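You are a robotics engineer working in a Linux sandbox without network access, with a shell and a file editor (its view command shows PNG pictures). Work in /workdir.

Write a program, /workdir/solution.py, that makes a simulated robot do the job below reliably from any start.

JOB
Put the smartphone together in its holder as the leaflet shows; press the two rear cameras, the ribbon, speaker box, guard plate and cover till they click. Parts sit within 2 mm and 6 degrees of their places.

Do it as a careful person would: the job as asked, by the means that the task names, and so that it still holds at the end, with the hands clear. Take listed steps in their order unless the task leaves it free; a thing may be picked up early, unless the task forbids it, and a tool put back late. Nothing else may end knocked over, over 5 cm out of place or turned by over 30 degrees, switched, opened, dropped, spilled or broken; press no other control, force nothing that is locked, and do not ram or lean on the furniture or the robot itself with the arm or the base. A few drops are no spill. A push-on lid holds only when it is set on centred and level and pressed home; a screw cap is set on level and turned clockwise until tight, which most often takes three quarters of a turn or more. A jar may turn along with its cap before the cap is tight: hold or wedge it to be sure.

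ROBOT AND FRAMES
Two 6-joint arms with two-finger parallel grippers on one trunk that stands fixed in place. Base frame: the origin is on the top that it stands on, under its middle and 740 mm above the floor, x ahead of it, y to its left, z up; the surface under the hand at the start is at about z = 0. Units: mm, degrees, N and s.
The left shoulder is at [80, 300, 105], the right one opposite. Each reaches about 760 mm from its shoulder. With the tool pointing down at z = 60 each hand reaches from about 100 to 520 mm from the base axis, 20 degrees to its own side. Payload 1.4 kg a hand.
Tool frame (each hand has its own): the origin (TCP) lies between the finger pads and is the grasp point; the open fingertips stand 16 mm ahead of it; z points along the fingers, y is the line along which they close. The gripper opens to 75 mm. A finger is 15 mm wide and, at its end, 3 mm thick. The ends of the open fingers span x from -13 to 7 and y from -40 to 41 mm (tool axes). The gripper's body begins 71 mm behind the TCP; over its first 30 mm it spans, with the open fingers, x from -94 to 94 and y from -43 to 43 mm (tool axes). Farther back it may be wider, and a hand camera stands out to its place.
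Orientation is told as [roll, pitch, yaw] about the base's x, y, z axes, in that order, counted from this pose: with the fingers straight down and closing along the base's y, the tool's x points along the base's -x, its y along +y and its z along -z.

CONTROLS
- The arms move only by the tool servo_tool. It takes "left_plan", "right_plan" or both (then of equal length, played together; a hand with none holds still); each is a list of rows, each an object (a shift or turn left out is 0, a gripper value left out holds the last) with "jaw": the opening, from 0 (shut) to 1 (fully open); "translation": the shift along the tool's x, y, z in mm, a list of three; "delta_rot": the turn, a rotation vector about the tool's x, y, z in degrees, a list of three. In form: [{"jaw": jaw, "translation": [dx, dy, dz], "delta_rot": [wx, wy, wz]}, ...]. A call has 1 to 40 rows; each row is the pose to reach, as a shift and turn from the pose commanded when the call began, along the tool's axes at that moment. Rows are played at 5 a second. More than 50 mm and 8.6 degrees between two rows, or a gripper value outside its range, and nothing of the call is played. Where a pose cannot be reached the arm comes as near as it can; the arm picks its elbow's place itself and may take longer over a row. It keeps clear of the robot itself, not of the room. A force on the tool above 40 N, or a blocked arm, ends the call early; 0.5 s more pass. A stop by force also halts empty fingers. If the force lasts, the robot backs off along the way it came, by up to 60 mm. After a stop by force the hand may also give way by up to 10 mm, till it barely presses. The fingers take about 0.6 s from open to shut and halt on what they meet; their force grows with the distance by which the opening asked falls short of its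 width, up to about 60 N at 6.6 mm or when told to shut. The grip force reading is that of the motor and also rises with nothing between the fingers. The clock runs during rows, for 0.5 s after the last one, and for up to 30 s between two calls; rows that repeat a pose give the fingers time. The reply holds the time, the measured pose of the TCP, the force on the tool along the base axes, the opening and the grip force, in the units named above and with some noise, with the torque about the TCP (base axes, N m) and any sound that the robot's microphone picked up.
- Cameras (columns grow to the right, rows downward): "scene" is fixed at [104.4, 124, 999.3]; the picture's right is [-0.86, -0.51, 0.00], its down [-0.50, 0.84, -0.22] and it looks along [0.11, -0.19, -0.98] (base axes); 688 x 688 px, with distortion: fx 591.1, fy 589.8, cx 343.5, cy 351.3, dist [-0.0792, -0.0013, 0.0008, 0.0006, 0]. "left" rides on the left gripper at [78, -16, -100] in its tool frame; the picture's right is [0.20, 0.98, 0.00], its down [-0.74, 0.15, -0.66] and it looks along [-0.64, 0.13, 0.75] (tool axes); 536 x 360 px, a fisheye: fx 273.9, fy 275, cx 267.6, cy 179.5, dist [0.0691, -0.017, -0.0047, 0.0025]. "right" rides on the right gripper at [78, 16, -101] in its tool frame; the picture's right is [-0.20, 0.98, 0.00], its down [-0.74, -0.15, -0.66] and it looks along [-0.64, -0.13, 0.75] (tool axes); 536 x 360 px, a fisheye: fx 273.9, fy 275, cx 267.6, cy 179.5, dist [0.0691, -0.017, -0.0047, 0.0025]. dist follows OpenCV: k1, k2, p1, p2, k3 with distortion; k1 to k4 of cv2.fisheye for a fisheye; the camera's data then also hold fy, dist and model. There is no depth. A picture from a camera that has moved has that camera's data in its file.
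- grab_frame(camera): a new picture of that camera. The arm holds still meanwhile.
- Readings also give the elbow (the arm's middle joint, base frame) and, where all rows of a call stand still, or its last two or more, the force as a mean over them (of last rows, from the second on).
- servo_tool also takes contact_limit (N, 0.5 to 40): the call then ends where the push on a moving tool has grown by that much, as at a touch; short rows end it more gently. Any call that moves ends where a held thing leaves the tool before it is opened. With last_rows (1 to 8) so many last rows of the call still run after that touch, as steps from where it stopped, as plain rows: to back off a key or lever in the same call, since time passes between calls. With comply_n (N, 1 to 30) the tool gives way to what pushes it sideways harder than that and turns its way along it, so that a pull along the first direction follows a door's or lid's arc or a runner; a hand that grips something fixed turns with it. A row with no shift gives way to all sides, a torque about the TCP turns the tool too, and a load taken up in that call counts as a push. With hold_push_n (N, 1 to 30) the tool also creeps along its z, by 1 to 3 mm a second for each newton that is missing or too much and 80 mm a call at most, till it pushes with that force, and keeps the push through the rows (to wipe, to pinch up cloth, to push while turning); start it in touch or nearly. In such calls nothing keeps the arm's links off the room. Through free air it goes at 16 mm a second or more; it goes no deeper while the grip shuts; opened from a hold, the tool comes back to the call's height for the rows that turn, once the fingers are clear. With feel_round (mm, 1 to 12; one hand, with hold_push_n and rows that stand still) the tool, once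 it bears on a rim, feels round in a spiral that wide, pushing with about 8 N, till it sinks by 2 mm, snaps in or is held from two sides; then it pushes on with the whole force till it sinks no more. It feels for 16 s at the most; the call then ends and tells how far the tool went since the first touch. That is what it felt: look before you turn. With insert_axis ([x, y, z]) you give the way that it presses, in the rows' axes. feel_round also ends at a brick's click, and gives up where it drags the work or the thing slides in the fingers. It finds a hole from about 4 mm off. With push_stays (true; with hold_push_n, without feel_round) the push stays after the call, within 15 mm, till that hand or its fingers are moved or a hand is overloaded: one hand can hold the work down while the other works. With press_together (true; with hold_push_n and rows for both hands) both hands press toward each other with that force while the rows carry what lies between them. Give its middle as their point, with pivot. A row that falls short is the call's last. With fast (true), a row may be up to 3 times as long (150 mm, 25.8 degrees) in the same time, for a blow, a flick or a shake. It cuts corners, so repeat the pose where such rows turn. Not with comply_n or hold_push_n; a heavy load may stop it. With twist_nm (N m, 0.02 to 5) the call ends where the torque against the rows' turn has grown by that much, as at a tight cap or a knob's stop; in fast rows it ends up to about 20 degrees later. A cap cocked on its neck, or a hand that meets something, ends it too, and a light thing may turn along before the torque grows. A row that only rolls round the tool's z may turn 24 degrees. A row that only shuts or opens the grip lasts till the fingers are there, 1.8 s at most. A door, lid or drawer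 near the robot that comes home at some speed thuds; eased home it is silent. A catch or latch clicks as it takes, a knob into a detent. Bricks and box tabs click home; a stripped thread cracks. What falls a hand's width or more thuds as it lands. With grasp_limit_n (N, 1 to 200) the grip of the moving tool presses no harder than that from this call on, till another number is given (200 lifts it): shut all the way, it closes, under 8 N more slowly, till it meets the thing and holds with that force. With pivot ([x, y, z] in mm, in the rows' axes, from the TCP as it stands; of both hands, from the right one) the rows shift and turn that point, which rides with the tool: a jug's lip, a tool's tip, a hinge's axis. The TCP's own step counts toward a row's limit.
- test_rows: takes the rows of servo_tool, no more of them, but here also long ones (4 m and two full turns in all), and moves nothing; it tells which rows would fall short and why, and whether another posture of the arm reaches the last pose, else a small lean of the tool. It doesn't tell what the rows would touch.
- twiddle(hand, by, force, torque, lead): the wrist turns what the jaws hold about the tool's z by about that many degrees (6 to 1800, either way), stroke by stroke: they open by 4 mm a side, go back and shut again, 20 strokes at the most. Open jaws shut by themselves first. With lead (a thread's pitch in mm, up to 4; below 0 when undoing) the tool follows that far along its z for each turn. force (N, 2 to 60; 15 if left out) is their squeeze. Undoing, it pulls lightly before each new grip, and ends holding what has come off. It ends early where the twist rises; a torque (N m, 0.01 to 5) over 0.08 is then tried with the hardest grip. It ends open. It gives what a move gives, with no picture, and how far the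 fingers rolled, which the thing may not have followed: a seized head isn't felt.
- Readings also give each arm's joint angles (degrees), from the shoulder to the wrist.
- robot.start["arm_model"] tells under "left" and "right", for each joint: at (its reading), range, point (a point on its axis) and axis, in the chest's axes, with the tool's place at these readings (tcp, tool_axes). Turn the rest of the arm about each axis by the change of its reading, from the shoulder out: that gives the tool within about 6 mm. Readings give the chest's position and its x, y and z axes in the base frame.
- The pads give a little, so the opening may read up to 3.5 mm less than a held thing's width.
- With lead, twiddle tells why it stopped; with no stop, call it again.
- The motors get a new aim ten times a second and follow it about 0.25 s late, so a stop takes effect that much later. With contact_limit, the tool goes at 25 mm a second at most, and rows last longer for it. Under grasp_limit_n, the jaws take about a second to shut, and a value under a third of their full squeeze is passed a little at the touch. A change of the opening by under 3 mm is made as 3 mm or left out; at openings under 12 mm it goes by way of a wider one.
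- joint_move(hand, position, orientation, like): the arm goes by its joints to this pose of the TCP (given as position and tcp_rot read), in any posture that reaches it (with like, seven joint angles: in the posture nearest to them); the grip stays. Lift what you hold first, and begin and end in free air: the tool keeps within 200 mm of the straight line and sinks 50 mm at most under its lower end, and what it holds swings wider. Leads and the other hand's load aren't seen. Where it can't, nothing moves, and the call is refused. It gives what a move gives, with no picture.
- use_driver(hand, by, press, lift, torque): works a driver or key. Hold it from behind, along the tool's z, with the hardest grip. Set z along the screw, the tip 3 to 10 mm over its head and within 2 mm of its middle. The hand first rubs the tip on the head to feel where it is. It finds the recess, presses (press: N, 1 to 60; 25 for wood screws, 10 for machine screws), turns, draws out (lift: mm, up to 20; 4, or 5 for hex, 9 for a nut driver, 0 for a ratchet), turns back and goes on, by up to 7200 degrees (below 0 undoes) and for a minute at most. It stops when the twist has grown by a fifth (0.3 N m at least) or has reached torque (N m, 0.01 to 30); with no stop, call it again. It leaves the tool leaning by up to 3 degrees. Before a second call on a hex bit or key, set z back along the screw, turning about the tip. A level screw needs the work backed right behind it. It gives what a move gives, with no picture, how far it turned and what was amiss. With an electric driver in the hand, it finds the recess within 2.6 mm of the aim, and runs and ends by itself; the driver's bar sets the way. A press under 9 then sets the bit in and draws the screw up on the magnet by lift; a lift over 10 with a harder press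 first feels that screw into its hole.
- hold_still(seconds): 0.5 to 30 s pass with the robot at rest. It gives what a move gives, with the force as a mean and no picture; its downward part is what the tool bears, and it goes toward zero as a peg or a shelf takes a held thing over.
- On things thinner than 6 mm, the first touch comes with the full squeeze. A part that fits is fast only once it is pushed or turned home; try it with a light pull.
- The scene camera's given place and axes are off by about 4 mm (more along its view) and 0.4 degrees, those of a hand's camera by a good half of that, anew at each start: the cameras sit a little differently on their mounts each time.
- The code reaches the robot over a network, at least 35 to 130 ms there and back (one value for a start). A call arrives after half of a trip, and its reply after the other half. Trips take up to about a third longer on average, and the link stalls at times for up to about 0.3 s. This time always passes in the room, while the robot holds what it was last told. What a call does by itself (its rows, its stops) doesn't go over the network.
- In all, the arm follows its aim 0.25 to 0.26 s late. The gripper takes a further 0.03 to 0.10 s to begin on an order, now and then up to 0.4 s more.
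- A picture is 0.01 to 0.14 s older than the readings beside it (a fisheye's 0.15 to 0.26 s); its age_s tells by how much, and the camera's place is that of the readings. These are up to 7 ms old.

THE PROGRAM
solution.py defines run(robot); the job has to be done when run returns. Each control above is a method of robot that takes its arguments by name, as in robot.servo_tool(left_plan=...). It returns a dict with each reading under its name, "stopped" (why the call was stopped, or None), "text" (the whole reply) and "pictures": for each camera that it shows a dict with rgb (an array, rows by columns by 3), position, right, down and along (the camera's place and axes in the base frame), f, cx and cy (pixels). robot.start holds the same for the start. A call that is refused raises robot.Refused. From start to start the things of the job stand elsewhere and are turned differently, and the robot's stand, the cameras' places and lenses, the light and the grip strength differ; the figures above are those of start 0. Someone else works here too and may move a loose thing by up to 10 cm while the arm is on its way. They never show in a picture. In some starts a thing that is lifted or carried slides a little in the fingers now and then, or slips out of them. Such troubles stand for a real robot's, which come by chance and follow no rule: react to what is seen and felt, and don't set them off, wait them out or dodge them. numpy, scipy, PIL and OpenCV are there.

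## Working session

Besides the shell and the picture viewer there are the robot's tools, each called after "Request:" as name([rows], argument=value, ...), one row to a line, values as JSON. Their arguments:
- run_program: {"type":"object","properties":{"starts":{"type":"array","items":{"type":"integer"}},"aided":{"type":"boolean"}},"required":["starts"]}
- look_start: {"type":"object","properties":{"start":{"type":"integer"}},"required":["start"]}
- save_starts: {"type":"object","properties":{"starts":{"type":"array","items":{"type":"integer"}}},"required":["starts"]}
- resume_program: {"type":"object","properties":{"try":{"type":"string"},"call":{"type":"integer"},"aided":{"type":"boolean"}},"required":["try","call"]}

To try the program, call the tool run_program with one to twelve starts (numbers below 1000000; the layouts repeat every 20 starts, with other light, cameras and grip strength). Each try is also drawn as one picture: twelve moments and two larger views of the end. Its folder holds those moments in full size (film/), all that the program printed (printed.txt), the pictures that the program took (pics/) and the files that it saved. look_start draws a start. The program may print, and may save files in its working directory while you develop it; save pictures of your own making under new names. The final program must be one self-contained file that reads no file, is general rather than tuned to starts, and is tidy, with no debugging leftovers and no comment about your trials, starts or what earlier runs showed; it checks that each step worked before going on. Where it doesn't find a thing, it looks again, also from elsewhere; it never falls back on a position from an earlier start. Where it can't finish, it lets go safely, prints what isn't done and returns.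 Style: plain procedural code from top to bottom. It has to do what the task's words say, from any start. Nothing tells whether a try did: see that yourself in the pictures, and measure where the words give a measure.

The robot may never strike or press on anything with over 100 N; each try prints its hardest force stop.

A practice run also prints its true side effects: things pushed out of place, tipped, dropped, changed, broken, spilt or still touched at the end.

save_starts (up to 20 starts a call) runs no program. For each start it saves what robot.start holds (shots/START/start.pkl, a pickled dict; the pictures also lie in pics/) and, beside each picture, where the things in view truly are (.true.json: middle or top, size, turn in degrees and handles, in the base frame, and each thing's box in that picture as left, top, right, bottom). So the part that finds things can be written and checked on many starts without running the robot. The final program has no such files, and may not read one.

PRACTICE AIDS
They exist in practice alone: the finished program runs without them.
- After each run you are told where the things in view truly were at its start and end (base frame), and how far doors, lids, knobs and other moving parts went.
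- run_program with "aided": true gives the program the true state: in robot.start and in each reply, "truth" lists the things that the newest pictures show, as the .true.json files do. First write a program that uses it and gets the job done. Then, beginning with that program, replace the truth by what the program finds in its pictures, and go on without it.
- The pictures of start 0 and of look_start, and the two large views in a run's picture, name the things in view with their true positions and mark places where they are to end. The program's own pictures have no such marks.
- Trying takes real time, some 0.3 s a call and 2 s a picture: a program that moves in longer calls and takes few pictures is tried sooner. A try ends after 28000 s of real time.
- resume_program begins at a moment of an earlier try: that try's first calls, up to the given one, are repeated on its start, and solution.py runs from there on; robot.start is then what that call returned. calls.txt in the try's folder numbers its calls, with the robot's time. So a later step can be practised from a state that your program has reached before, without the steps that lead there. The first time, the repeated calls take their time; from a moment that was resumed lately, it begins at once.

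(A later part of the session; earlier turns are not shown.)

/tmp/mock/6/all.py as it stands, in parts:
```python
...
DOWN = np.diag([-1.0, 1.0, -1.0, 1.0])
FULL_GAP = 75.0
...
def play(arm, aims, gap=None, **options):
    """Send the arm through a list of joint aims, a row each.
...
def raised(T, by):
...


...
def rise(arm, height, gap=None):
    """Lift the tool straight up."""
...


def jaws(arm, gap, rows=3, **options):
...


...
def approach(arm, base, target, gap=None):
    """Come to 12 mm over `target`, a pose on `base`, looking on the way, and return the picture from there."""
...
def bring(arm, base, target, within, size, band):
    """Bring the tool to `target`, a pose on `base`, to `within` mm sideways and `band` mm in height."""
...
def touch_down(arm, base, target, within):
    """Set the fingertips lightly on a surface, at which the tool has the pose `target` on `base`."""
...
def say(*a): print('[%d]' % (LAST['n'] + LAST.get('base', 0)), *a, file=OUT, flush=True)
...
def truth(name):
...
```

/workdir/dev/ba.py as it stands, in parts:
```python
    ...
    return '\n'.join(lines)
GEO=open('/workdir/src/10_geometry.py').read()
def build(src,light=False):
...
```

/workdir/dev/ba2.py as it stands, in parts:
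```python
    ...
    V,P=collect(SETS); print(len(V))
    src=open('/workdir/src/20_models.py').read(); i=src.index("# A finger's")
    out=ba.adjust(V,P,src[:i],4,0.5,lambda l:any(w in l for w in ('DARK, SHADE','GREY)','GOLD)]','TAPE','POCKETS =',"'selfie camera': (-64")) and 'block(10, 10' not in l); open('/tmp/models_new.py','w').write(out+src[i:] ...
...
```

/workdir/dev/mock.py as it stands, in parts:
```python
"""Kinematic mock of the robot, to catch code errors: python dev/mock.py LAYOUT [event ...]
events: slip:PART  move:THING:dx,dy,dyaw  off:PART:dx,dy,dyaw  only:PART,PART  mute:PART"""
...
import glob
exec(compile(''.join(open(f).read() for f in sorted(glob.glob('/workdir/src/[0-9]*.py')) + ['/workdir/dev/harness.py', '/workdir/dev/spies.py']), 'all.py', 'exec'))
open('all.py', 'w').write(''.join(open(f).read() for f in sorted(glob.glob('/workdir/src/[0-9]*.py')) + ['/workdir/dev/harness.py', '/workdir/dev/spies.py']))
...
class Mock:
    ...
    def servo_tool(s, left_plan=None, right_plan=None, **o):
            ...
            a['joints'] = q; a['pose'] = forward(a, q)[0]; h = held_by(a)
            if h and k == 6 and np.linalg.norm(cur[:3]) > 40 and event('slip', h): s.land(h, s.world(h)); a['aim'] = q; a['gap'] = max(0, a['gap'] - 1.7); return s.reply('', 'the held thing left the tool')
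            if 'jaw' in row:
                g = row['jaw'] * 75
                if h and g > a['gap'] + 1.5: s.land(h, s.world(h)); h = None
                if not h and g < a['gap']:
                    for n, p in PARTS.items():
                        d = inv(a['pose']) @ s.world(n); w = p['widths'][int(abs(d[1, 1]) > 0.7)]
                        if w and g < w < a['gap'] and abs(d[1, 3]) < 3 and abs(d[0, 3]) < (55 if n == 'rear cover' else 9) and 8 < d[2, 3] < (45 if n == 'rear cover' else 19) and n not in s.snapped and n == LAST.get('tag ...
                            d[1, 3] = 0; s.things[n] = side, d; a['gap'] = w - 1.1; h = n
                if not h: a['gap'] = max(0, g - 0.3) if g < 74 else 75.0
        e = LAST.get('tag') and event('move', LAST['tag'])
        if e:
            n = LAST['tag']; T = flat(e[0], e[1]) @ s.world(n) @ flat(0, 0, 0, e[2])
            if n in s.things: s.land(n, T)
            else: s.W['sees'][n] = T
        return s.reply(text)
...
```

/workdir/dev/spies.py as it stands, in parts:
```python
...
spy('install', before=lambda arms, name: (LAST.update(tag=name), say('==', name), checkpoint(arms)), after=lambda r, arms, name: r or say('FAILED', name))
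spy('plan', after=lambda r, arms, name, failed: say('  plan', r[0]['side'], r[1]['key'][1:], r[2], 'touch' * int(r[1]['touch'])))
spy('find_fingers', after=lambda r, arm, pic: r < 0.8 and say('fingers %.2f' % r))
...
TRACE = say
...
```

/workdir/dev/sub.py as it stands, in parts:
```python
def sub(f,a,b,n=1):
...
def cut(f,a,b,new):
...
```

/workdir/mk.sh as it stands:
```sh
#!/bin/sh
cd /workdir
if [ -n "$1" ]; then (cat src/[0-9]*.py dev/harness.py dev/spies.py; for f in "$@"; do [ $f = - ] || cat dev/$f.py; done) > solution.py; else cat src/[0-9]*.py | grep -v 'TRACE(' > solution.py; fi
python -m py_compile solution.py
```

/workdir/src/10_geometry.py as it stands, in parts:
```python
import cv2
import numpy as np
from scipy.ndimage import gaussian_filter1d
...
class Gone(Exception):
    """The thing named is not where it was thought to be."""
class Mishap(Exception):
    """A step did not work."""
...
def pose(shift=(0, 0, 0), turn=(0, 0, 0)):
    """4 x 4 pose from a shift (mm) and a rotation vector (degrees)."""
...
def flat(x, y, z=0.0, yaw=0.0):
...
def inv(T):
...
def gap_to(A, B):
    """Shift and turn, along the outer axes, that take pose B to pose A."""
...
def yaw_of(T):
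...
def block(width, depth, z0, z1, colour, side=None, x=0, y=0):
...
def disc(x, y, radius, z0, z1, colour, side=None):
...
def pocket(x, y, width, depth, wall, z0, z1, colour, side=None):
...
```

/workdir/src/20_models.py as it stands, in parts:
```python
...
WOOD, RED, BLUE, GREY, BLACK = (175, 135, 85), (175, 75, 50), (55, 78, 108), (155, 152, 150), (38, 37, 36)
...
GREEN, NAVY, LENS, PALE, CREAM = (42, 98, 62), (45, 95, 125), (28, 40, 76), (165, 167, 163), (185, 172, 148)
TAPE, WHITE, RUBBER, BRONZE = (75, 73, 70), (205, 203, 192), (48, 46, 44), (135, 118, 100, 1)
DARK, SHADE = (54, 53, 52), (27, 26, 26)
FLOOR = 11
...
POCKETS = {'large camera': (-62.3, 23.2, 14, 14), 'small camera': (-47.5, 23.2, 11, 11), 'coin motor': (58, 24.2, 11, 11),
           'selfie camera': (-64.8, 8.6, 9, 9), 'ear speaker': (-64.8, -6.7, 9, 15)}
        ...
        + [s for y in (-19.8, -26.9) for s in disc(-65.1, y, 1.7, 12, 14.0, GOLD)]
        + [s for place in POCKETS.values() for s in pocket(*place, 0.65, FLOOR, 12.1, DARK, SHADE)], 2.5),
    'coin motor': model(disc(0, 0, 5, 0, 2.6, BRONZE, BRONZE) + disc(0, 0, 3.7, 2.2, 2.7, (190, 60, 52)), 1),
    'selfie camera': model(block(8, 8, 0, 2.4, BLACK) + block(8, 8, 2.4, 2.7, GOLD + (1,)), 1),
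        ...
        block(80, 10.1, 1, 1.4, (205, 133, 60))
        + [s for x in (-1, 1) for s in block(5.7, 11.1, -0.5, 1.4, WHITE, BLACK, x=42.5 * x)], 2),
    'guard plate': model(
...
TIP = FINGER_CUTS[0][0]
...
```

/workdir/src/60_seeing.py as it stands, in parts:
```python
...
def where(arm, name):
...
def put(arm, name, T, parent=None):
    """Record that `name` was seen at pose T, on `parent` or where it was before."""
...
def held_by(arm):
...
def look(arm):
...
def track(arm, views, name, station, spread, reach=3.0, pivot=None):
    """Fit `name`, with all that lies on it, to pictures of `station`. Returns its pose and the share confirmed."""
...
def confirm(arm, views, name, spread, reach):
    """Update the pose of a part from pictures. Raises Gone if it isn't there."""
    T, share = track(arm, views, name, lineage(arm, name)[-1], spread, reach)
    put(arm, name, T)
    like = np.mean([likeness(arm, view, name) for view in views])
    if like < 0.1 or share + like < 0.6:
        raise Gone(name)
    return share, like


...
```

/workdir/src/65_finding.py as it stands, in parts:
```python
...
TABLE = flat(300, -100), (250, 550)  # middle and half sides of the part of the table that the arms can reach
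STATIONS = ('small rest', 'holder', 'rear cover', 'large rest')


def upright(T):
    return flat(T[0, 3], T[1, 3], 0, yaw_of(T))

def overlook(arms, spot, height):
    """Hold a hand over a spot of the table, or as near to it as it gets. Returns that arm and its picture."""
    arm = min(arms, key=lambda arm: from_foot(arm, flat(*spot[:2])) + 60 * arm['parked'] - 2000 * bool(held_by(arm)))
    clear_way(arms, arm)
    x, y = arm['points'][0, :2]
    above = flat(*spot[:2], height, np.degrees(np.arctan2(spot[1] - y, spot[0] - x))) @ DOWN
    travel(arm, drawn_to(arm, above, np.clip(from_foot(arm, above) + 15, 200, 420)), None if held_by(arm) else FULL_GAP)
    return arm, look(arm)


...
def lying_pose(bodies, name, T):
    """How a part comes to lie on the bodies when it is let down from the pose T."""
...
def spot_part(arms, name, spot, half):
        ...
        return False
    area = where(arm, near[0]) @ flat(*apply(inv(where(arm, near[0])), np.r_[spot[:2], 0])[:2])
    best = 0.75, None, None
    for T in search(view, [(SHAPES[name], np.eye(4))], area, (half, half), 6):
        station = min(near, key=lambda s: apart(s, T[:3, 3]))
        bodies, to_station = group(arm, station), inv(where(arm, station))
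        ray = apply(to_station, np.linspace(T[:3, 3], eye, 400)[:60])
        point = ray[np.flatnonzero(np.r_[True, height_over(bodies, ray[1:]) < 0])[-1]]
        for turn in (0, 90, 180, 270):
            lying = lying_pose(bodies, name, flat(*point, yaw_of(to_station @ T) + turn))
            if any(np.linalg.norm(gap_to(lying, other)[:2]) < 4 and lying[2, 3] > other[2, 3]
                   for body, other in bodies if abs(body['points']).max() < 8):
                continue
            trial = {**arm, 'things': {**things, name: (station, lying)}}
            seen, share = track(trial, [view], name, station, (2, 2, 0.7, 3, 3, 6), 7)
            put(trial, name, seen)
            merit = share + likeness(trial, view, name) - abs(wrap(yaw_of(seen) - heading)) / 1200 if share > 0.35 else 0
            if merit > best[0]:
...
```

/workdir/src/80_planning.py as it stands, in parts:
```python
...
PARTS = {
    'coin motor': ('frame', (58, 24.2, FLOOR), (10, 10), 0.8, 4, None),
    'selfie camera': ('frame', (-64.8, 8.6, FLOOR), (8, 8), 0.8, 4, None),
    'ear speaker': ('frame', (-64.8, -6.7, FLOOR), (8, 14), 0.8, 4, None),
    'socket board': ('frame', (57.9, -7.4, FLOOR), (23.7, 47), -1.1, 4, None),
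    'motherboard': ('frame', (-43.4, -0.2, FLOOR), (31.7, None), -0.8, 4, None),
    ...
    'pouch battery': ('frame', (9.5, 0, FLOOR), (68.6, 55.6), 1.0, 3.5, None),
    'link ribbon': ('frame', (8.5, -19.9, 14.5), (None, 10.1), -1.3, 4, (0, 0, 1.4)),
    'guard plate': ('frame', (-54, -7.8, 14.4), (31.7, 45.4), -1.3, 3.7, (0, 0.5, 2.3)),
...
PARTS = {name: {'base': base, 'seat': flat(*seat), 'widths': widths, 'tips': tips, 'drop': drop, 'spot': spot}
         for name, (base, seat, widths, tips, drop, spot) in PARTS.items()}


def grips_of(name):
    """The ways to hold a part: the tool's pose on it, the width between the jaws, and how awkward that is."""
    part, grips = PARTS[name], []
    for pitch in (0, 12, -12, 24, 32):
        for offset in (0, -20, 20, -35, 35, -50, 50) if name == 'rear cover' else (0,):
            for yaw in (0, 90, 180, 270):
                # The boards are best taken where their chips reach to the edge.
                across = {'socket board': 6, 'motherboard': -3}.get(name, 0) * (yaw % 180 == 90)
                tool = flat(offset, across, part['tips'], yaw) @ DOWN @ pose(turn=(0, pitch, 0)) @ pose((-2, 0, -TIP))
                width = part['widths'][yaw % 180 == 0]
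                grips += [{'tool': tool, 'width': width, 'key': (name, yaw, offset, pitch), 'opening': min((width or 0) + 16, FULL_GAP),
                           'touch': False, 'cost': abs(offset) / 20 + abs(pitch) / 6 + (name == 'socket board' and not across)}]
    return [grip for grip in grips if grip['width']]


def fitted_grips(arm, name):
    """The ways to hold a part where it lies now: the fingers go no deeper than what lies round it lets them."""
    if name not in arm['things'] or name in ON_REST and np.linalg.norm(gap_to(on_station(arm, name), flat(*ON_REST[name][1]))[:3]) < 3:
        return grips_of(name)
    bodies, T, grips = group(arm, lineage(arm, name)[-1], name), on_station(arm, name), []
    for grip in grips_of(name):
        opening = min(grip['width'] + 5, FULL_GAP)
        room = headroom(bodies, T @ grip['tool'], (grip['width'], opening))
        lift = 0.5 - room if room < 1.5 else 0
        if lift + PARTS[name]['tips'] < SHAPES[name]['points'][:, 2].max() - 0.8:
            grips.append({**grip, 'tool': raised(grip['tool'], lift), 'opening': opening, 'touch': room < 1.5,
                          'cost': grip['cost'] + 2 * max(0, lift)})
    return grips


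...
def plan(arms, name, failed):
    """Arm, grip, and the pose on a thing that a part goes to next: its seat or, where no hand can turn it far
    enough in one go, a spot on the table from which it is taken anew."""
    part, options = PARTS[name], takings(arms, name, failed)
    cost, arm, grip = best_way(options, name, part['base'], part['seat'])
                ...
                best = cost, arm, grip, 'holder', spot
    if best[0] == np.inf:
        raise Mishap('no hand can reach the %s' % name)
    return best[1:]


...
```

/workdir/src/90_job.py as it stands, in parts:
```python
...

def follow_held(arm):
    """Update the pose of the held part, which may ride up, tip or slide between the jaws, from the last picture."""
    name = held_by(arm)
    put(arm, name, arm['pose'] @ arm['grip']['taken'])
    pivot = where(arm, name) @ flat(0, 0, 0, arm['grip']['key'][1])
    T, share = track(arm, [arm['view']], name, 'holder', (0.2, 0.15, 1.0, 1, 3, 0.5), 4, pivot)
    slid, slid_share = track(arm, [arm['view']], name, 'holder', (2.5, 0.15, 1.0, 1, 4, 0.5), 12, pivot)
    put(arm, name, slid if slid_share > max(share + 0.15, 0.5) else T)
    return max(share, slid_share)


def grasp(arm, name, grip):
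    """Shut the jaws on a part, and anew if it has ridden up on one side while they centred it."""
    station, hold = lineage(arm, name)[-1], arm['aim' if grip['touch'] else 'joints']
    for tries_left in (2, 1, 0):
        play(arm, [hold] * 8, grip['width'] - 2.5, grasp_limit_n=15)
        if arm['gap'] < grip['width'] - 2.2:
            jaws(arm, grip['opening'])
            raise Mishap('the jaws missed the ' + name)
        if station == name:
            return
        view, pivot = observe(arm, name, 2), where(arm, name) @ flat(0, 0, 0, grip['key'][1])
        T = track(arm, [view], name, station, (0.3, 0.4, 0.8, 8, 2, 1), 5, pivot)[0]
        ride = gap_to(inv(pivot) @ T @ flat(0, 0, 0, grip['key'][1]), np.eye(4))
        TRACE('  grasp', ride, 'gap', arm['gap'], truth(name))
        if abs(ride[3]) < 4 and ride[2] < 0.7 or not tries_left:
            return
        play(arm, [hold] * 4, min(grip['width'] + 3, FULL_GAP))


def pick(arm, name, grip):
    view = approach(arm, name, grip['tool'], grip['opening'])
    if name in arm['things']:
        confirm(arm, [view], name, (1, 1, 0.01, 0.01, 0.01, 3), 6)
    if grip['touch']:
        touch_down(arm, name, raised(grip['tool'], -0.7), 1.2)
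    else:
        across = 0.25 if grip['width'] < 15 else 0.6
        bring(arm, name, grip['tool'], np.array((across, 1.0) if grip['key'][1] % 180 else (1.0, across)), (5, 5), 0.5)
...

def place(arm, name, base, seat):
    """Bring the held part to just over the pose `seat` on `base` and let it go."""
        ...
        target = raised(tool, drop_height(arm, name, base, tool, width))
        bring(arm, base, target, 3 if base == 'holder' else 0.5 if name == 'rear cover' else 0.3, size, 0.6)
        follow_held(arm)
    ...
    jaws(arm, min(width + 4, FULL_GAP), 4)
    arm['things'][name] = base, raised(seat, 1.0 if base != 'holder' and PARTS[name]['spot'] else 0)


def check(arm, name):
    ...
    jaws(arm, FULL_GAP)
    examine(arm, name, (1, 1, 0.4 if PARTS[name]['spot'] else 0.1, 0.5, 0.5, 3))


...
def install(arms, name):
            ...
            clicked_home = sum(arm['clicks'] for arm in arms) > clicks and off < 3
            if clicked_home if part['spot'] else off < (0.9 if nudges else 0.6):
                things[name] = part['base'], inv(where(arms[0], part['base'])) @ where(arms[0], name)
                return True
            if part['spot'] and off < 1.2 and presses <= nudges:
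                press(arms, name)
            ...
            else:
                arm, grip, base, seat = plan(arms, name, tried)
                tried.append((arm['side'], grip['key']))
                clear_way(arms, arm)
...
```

```bash
cd /workdir && cat dev/sub.py && python - <<'EOF'
import sys; sys.path.insert(0,'dev')
from sub import *
f='src/20_models.py'
sub(f,"""pocket(*place, 0.65, FLOOR, 12.1, DARK, SHADE)], 2.5),""","""pocket(*place, 0.65, FLOOR, 12.1, DARK, SHADE)]
        + [s for x, y, *size in POCKETS.values() for s in block(*size, FLOOR, FLOOR + 0.05, DIM, x=x, y=y)], 2.5),""")
sub(f,"disc(0, 0, 3.7, 2.2, 2.7, (190, 60, 52))","disc(0, 0, 3.6, 2.2, 2.7, (190, 60, 52))")
sub(f,"(135, 118, 100, 1)\nDARK, SHADE = (54, 53, 52), (27, 26, 26)","(150, 135, 115)\nDIM, DARK, SHADE = (85, 83, 82), (54, 53, 52), (27, 26, 26)")
sub(f,"block(5.7, 11.1, -0.5, 1.4, WHITE, BLACK","block(5.7, 11.1, -1.1, 1.4, WHITE, BLACK")
f='src/60_seeing.py'
sub(f,"    if like < 0.1 or share + like < 0.6:","    if share + min(like, 3 * like - 0.1) < 0.6:")
f='src/65_finding.py'
sub(f,"+ 60 * arm['parked']","+ 200 * arm['parked']")
sub(f,"""        for turn in (0, 90, 180, 270):
            lying = lying_pose(bodies, name, flat(*point, yaw_of(to_station @ T) + turn))""","""        for yaw in [heading] if name in ROUND else yaw_of(T) + np.array([0, 90, 180, 270]):
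            lying = lying_pose(bodies, name, flat(*point, yaw + yaw_of(to_station)))""")
sub(f,"""'large rest')


def upright""","""'large rest')
ROUND = ('coin motor', 'finger reader')


def upright""")
f='src/80_planning.py'
sub(f,"(None, 10.1), -1.3, 4, (0, 0, 1.4))","(None, 11.1), -2.0, 4.5, (0, 0, 1.4))")
cut(f,"def grips_of(name):","def fitted_grips",'''def grips_of(name):
    """The ways to hold a part: the tool's pose on it, the width between the jaws, and how awkward that is."""
    part, grips = PARTS[name], []
    for pitch, offset, yaw in product((0, 12, -12, 24, 32), GRIP_OFFSETS.get(name, (0,)), (0, 90, 180, 270)):
        # The boards are best taken where their chips reach to the edge, the ribbon so that the camera sees it.
        across = {'socket board': 6, 'motherboard': -3}.get(name, 0) * (yaw % 180 == 90)
        awkward = {'socket board': not across, 'link ribbon': 3 * ((offset > 0) == (yaw == 180)) - 2}.get(name, 0)
        point, width = flat(offset, across, part['tips'], yaw), part['widths'][yaw % 180 == 0]
        if width:
            grips.append({'point': point, 'tool': point @ DOWN @ pose(turn=(0, pitch, 0)) @ pose((-2, 0, -TIP)), 'width': width,
                          'opening': min(width + 16, FULL_GAP), 'touch': False, 'key': (name, yaw, offset, pitch),
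                          'cost': abs(offset) / 20 + abs(pitch) / 6 + awkward})
    return grips


''')
sub(f,"""         for name, (base, seat, widths, tips, drop, spot) in PARTS.items()}
""","""         for name, (base, seat, widths, tips, drop, spot) in PARTS.items()}
# Where along its length a long part may be held. The ribbon is too thin to hold but by its plugs.
GRIP_OFFSETS = {'rear cover': (0, -20, 20, -35, 35, -50, 50), 'link ribbon': (-42, 42)}
""")
sub(f,"""    if best[0] == np.inf:
        raise Mishap('no hand can reach the %s' % name)
    return best[1:]""","""    return best[1:] if best[0] < np.inf else None""")
sub(f,"a spot on the table from which it is taken anew.\"\"\"","a spot on the table from which it is taken anew. None if no hand can get at it.\"\"\"")
sub('src/10_geometry.py',"import cv2\n","from itertools import product\n\nimport cv2\n")
f='src/90_job.py'
cut(f,"def follow_held(arm):","def place(arm",'''def follow_held(arm):
    """Update the pose of the held part, which may ride up, tip or slide between the jaws, from the last picture."""
    name = held_by(arm)
    put(arm, name, arm['pose'] @ arm['grip']['taken'])
    pivot, tipping = where(arm, name) @ arm['grip']['point'], 1 if name == 'link ribbon' else 3
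    T, share = track(arm, [arm['view']], name, 'holder', (0.2, 0.15, 1.0, 1, tipping, 0.5), 4, pivot)
    slid, slid_share = track(arm, [arm['view']], name, 'holder', (2.5, 0.15, 1.0, 1, 4, 1), 12, pivot)
    put(arm, name, slid if slid_share > max(share + 0.15, 0.5) else T)
    return max(share, slid_share)


def pick(arm, name, grip):
    """Take a part from where it lies and lift it a little."""
    view, things = approach(arm, name, grip['tool'], grip['opening']), arm['things']
    if name in things:
        before = things[name]
        confirm(arm, [view], name, (1, 1, 0.01, 0.01, 0.01, 3), 6)
        # A small part's own outline tells its place less exactly than that of the whole rest does.
        if name in ROUND and np.linalg.norm(gap_to(things[name][1], before[1])[:2]) < 0.7:
            things[name] = before
    if grip['touch']:
        touch_down(arm, name, raised(grip['tool'], -0.7), 1.2)
    else:
        across = 0.25 if grip['width'] < 15 else 0.6
        bring(arm, name, grip['tool'], np.array((across, 1.0) if grip['key'][1] % 180 else (1.0, across)), (5, 5), 0.5)
    play(arm, [arm['aim' if grip['touch'] else 'joints']] * 8, grip['width'] - 2.5, grasp_limit_n=15)
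    TRACE('  grasp gap', arm['gap'], (look(arm) and truth(name)) if 'truth' in LAST else '')
    if arm['gap'] < grip['width'] - 2.2:
        jaws(arm, grip['opening'])
        raise Gone(name)
    # The jaws centre the part between them and turn it square.
    error = gap_to(inv(arm['pose']) @ where(arm, name) @ grip['tool'], np.eye(4))
    arm['grip'] = {**grip, 'from': arm['pose'], 'taken': pose(error[:3] * (1, 0, 1), error[3:] * (0, 1, 0)) @ inv(grip['tool'])}
    things[name] = arm['side'], arm['grip']['taken']
    rise(arm, 14)


''')
sub(f,"0.5 if name == 'rear cover' else 0.3","0.5 if name in GRIP_OFFSETS else 0.3")
sub(f,"raised(seat, 1.0 if base","raised(seat, 1.3 if base")
sub(f,"0.4 if PARTS[name]['spot'] else 0.1","0.25 if PARTS[name]['spot'] else 0.1")
sub(f,"off < (0.9 if nudges else 0.6)","off < (1.1 if nudges else 0.8)")
sub(f,"off < 1.2 and presses","off < 1.5 and presses")
sub(f,"""                arm, grip, base, seat = plan(arms, name, tried)
""","""                way = plan(arms, name, tried)
                if way is None:
                    return False
                arm, grip, base, seat = way
""")
sub('dev/spies.py',"failed: say('  plan', r[0]['side']","failed: say('  NO PLAN') if r is None else say('  plan', r[0]['side']")
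sub('dev/mock.py',"(55 if n == 'rear cover' else 9)","(55 if n in GRIP_OFFSETS else 9)")
EOF
cat dev/pl.py
```

```text
def sub(f,a,b,n=1):
    f='/workdir/'+f; s=open(f).read(); assert a in s,(f,a); open(f,'w').write(s.replace(a,b) if n==0 else s.replace(a,b,n))
def cut(f,a,b,new):
    f='/workdir/'+f; s=open(f).read(); i=s.index(a); j=len(s) if b is None else s.index(b,i+1); open(f,'w').write(s[:i]+new+s[j:])
import sys; sys.path.insert(0,'/workdir/dev')
from lib import *
Ls=pickle.load(open('dev/layouts.pkl','rb'))
class R: pass
for n in range(20):
    r=R(); r.start=pickle.load(open(f'shots/{n}/start.pkl','rb')); things=first_things()
    arms=[make_arm(r,s,things) for s in ('left','right')]
    t=time.time()
    for a in arms: a['sees']={s:Ls[n,s] for s in ('holder','small rest','large rest','rear cover')}; a['parked']=True
    out=[]
    for name,p in PARTS.items():
      for k in range(2):
        try: a,g,base,seat=plan(arms,name,[])
        except RuntimeError: out.append(name[:4]+':NONE'); break
        c=strain(a,name,g['tool'])+strain(a,base,seat@g['tool'])
        out.append('%s%d%s%s/%.0f'%(a['side'][0].upper(),g['key'][1],'%+d'%g['key'][2] if g['key'][2] else '','p%d'%g['key'][3] if g['key'][3] else '',drop_height(a,name,base,seat@g['tool'],g['width']))+('(%.0f)'%c if c>4.5 else '')+('>%s'%[*seat[:2,3].tolist(),round(yaw_of(seat))] if base=='holder' else ''))
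        for b in arms: b['parked']=b is not a
        things[name]=(base,seat)
        if base!='holder': break
      things[name]=(p['base'],p['seat'])
    print(n,' '.join(out),'%.0fs'%(time.time()-t))
```

```bash
cd /workdir && (python dev/pl.py | awk '{print $1, $10, $11, $12, $13,$14,$15,$16}' | cut -c1-150) & cd /workdir; python dev/mock.py 5 only:ribbon,finger slip:ribbon; cut -c1-150 /tmp/mock/5/trace.txt | tail -32; wait
```

```text
   mock: landed link ribbon [ 212.17 -419.89    7.05    2.19    1.83 -100.25]
   mock: landed link ribbon [ 225.58 -297.98   15.88    0.04    0.04  -90.25]
The phone is put together.
real s 37 cpu 47 calls 136 sim 167.19999999999905
[53]   !! pick Gone('link ribbon')
[53]   LOST link ribbon
[61]   examined 0.80 0.77 [120.99 -13.74  -9.07   0.98   1.43 -10.21] 
[61] spot link ribbon [ 212. -421.    0.] ('large rest', array([-96.21,  -1.48,   5.4 ,   0.3 ,   1.49,   9.53]), array([ 212.5 , -420.4 ,    5.4 ,   
[61]   plan right (180, -42, -12) frame 
[65]   onrest 0.79 0.71 [-96.35  83.42   9.99]
[69]   brought [-0.05  0.26 -0.05  0.08 -0.02  0.04] calls 4
[70]   grasp gap 8.299999999999999 
[71]   !! pick Gone('link ribbon')
[71]   LOST link ribbon
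[79]   examined 0.80 0.76 [120.98 -13.79  -8.88   0.97   1.44 -10.22] 
[79] spot link ribbon [ 212. -421.    0.] ('large rest', array([-96.19,  -1.47,   5.39,   0.32,   1.47,   9.53]), array([ 212.5 , -420.42,    5.39,   
[79]   plan right (0, -42, 0) frame 
[83]   onrest 0.86 0.71 [-95.15  83.7    9.53]
[87]   brought [ 0.08 -0.24 -0.08 -0.06 -0.01 -0.08] calls 4
[88]   grasp gap 10.0 
[93]   held 1.00 [-0.06 -0.18  0.49  0.07 -0.3  -0.05] gap 10.0 
[95]   brought [ 0.09  0.09  0.09  0.   -0.05  0.15] calls 2
[95]   held 1.00 [-0.09 -0.14  0.47  0.12 -0.26  0.05] gap 10.0 
[101]   examined 0.99 0.81 [-1.19 -0.03  1.38  0.02 -0.   -0.26] 
[101]   press
[107]   touched [ 0.04 -0.27  0.08 -0.02  0.03 -0.02] calls 2 F [0 0 0]
[108]    >> heard: snap
[110] == finger reader
[110]   plan right (180, 0, 0) guard plate 
[114]   onrest 0.98 0.51 [-0.08 -0.    0.  ]
[116]   brought [ 0.09  0.09  0.09  0.07 -0.   -0.04] calls 2
[117]   grasp gap 11.3 
[122]   held 1.00 [ 0.02  0.05  0.01 -0.12 -2.32  0.  ] gap 11.3 
[128]   brought [ 0.06  0.12  0.21 -0.01 -0.12 -0.48] calls 6
[128]   held 0.95 [ 0.02  0.04  0.   -0.06 -2.23  0.  ] gap 11.3 
[134]   examined 0.97 0.85 [-0.04  0.03  0.01 -0.18 -0.14  0.  ] 
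0 R180-42/4 L90/4 R90/4 L90/2 R180/6 3s 
1 R180-42/4 L90/4 R180/4 L90/2 R180/6 3s 
2 R180-42p-12/4 L90/4 R180/4 L0/2 L0/6 2s 
3 R0+42/4 L90/4 R90/4 R180/2 R180/6 3s 
4 R180-42/4(8) L90/4 R180/4 L0/2 R180p-12/6 3s 
5 R0+42/4 R90/4 R0/4 R180/2 R0/6 2s 
6 R0+42p12/4 L90/4 R90/4 R180/2 R180-35/6 3s 
7 R0+42/4 L90/4(6) R90/4 R90/2 R0+20/6(5) 3s 
8 R0+42/4 R90/4 R0/4 R90/2 R180/6 3s 
9 R180-42/4 L90/4 R180/4 L90/2 R180/6 2s 
10 R0+42/4 R90/4 R0/4 R180/2 R180/6 3s 
11 R180-42/4 L90/4 R180/4 L90/2 R180+20/6 3s 
12 R0+42p12/4 L90/4 R90/4 L90/2 R0/2>[70.0, 125.0, 0]
13 R0+42/4 R90/4 R0/4 R180/2 R180/6 1s 
14 R180-42/4 L90/4 R180/4 L90/2 R180p-12/6 2s 
15 R180-42/4 L90/4 R180/4 L0/2 R180p-12/6 2s 
16 R180-42/4 L90/4 R180/4 L90/2 R180/6 2s 
17 R180-42p-12/4 L90/4 R90/4 L90/2 R180p-12/6 2s 
18 30] L0/4 R90/4 R180-42/4(5) L90/4 R180/4 L0/2
19 R0+42/4 R90/4 R0/4 R180/2 R180/6 2s 
```

```bash
cd /workdir && ./mk.sh -
```

```text
(no output)
```

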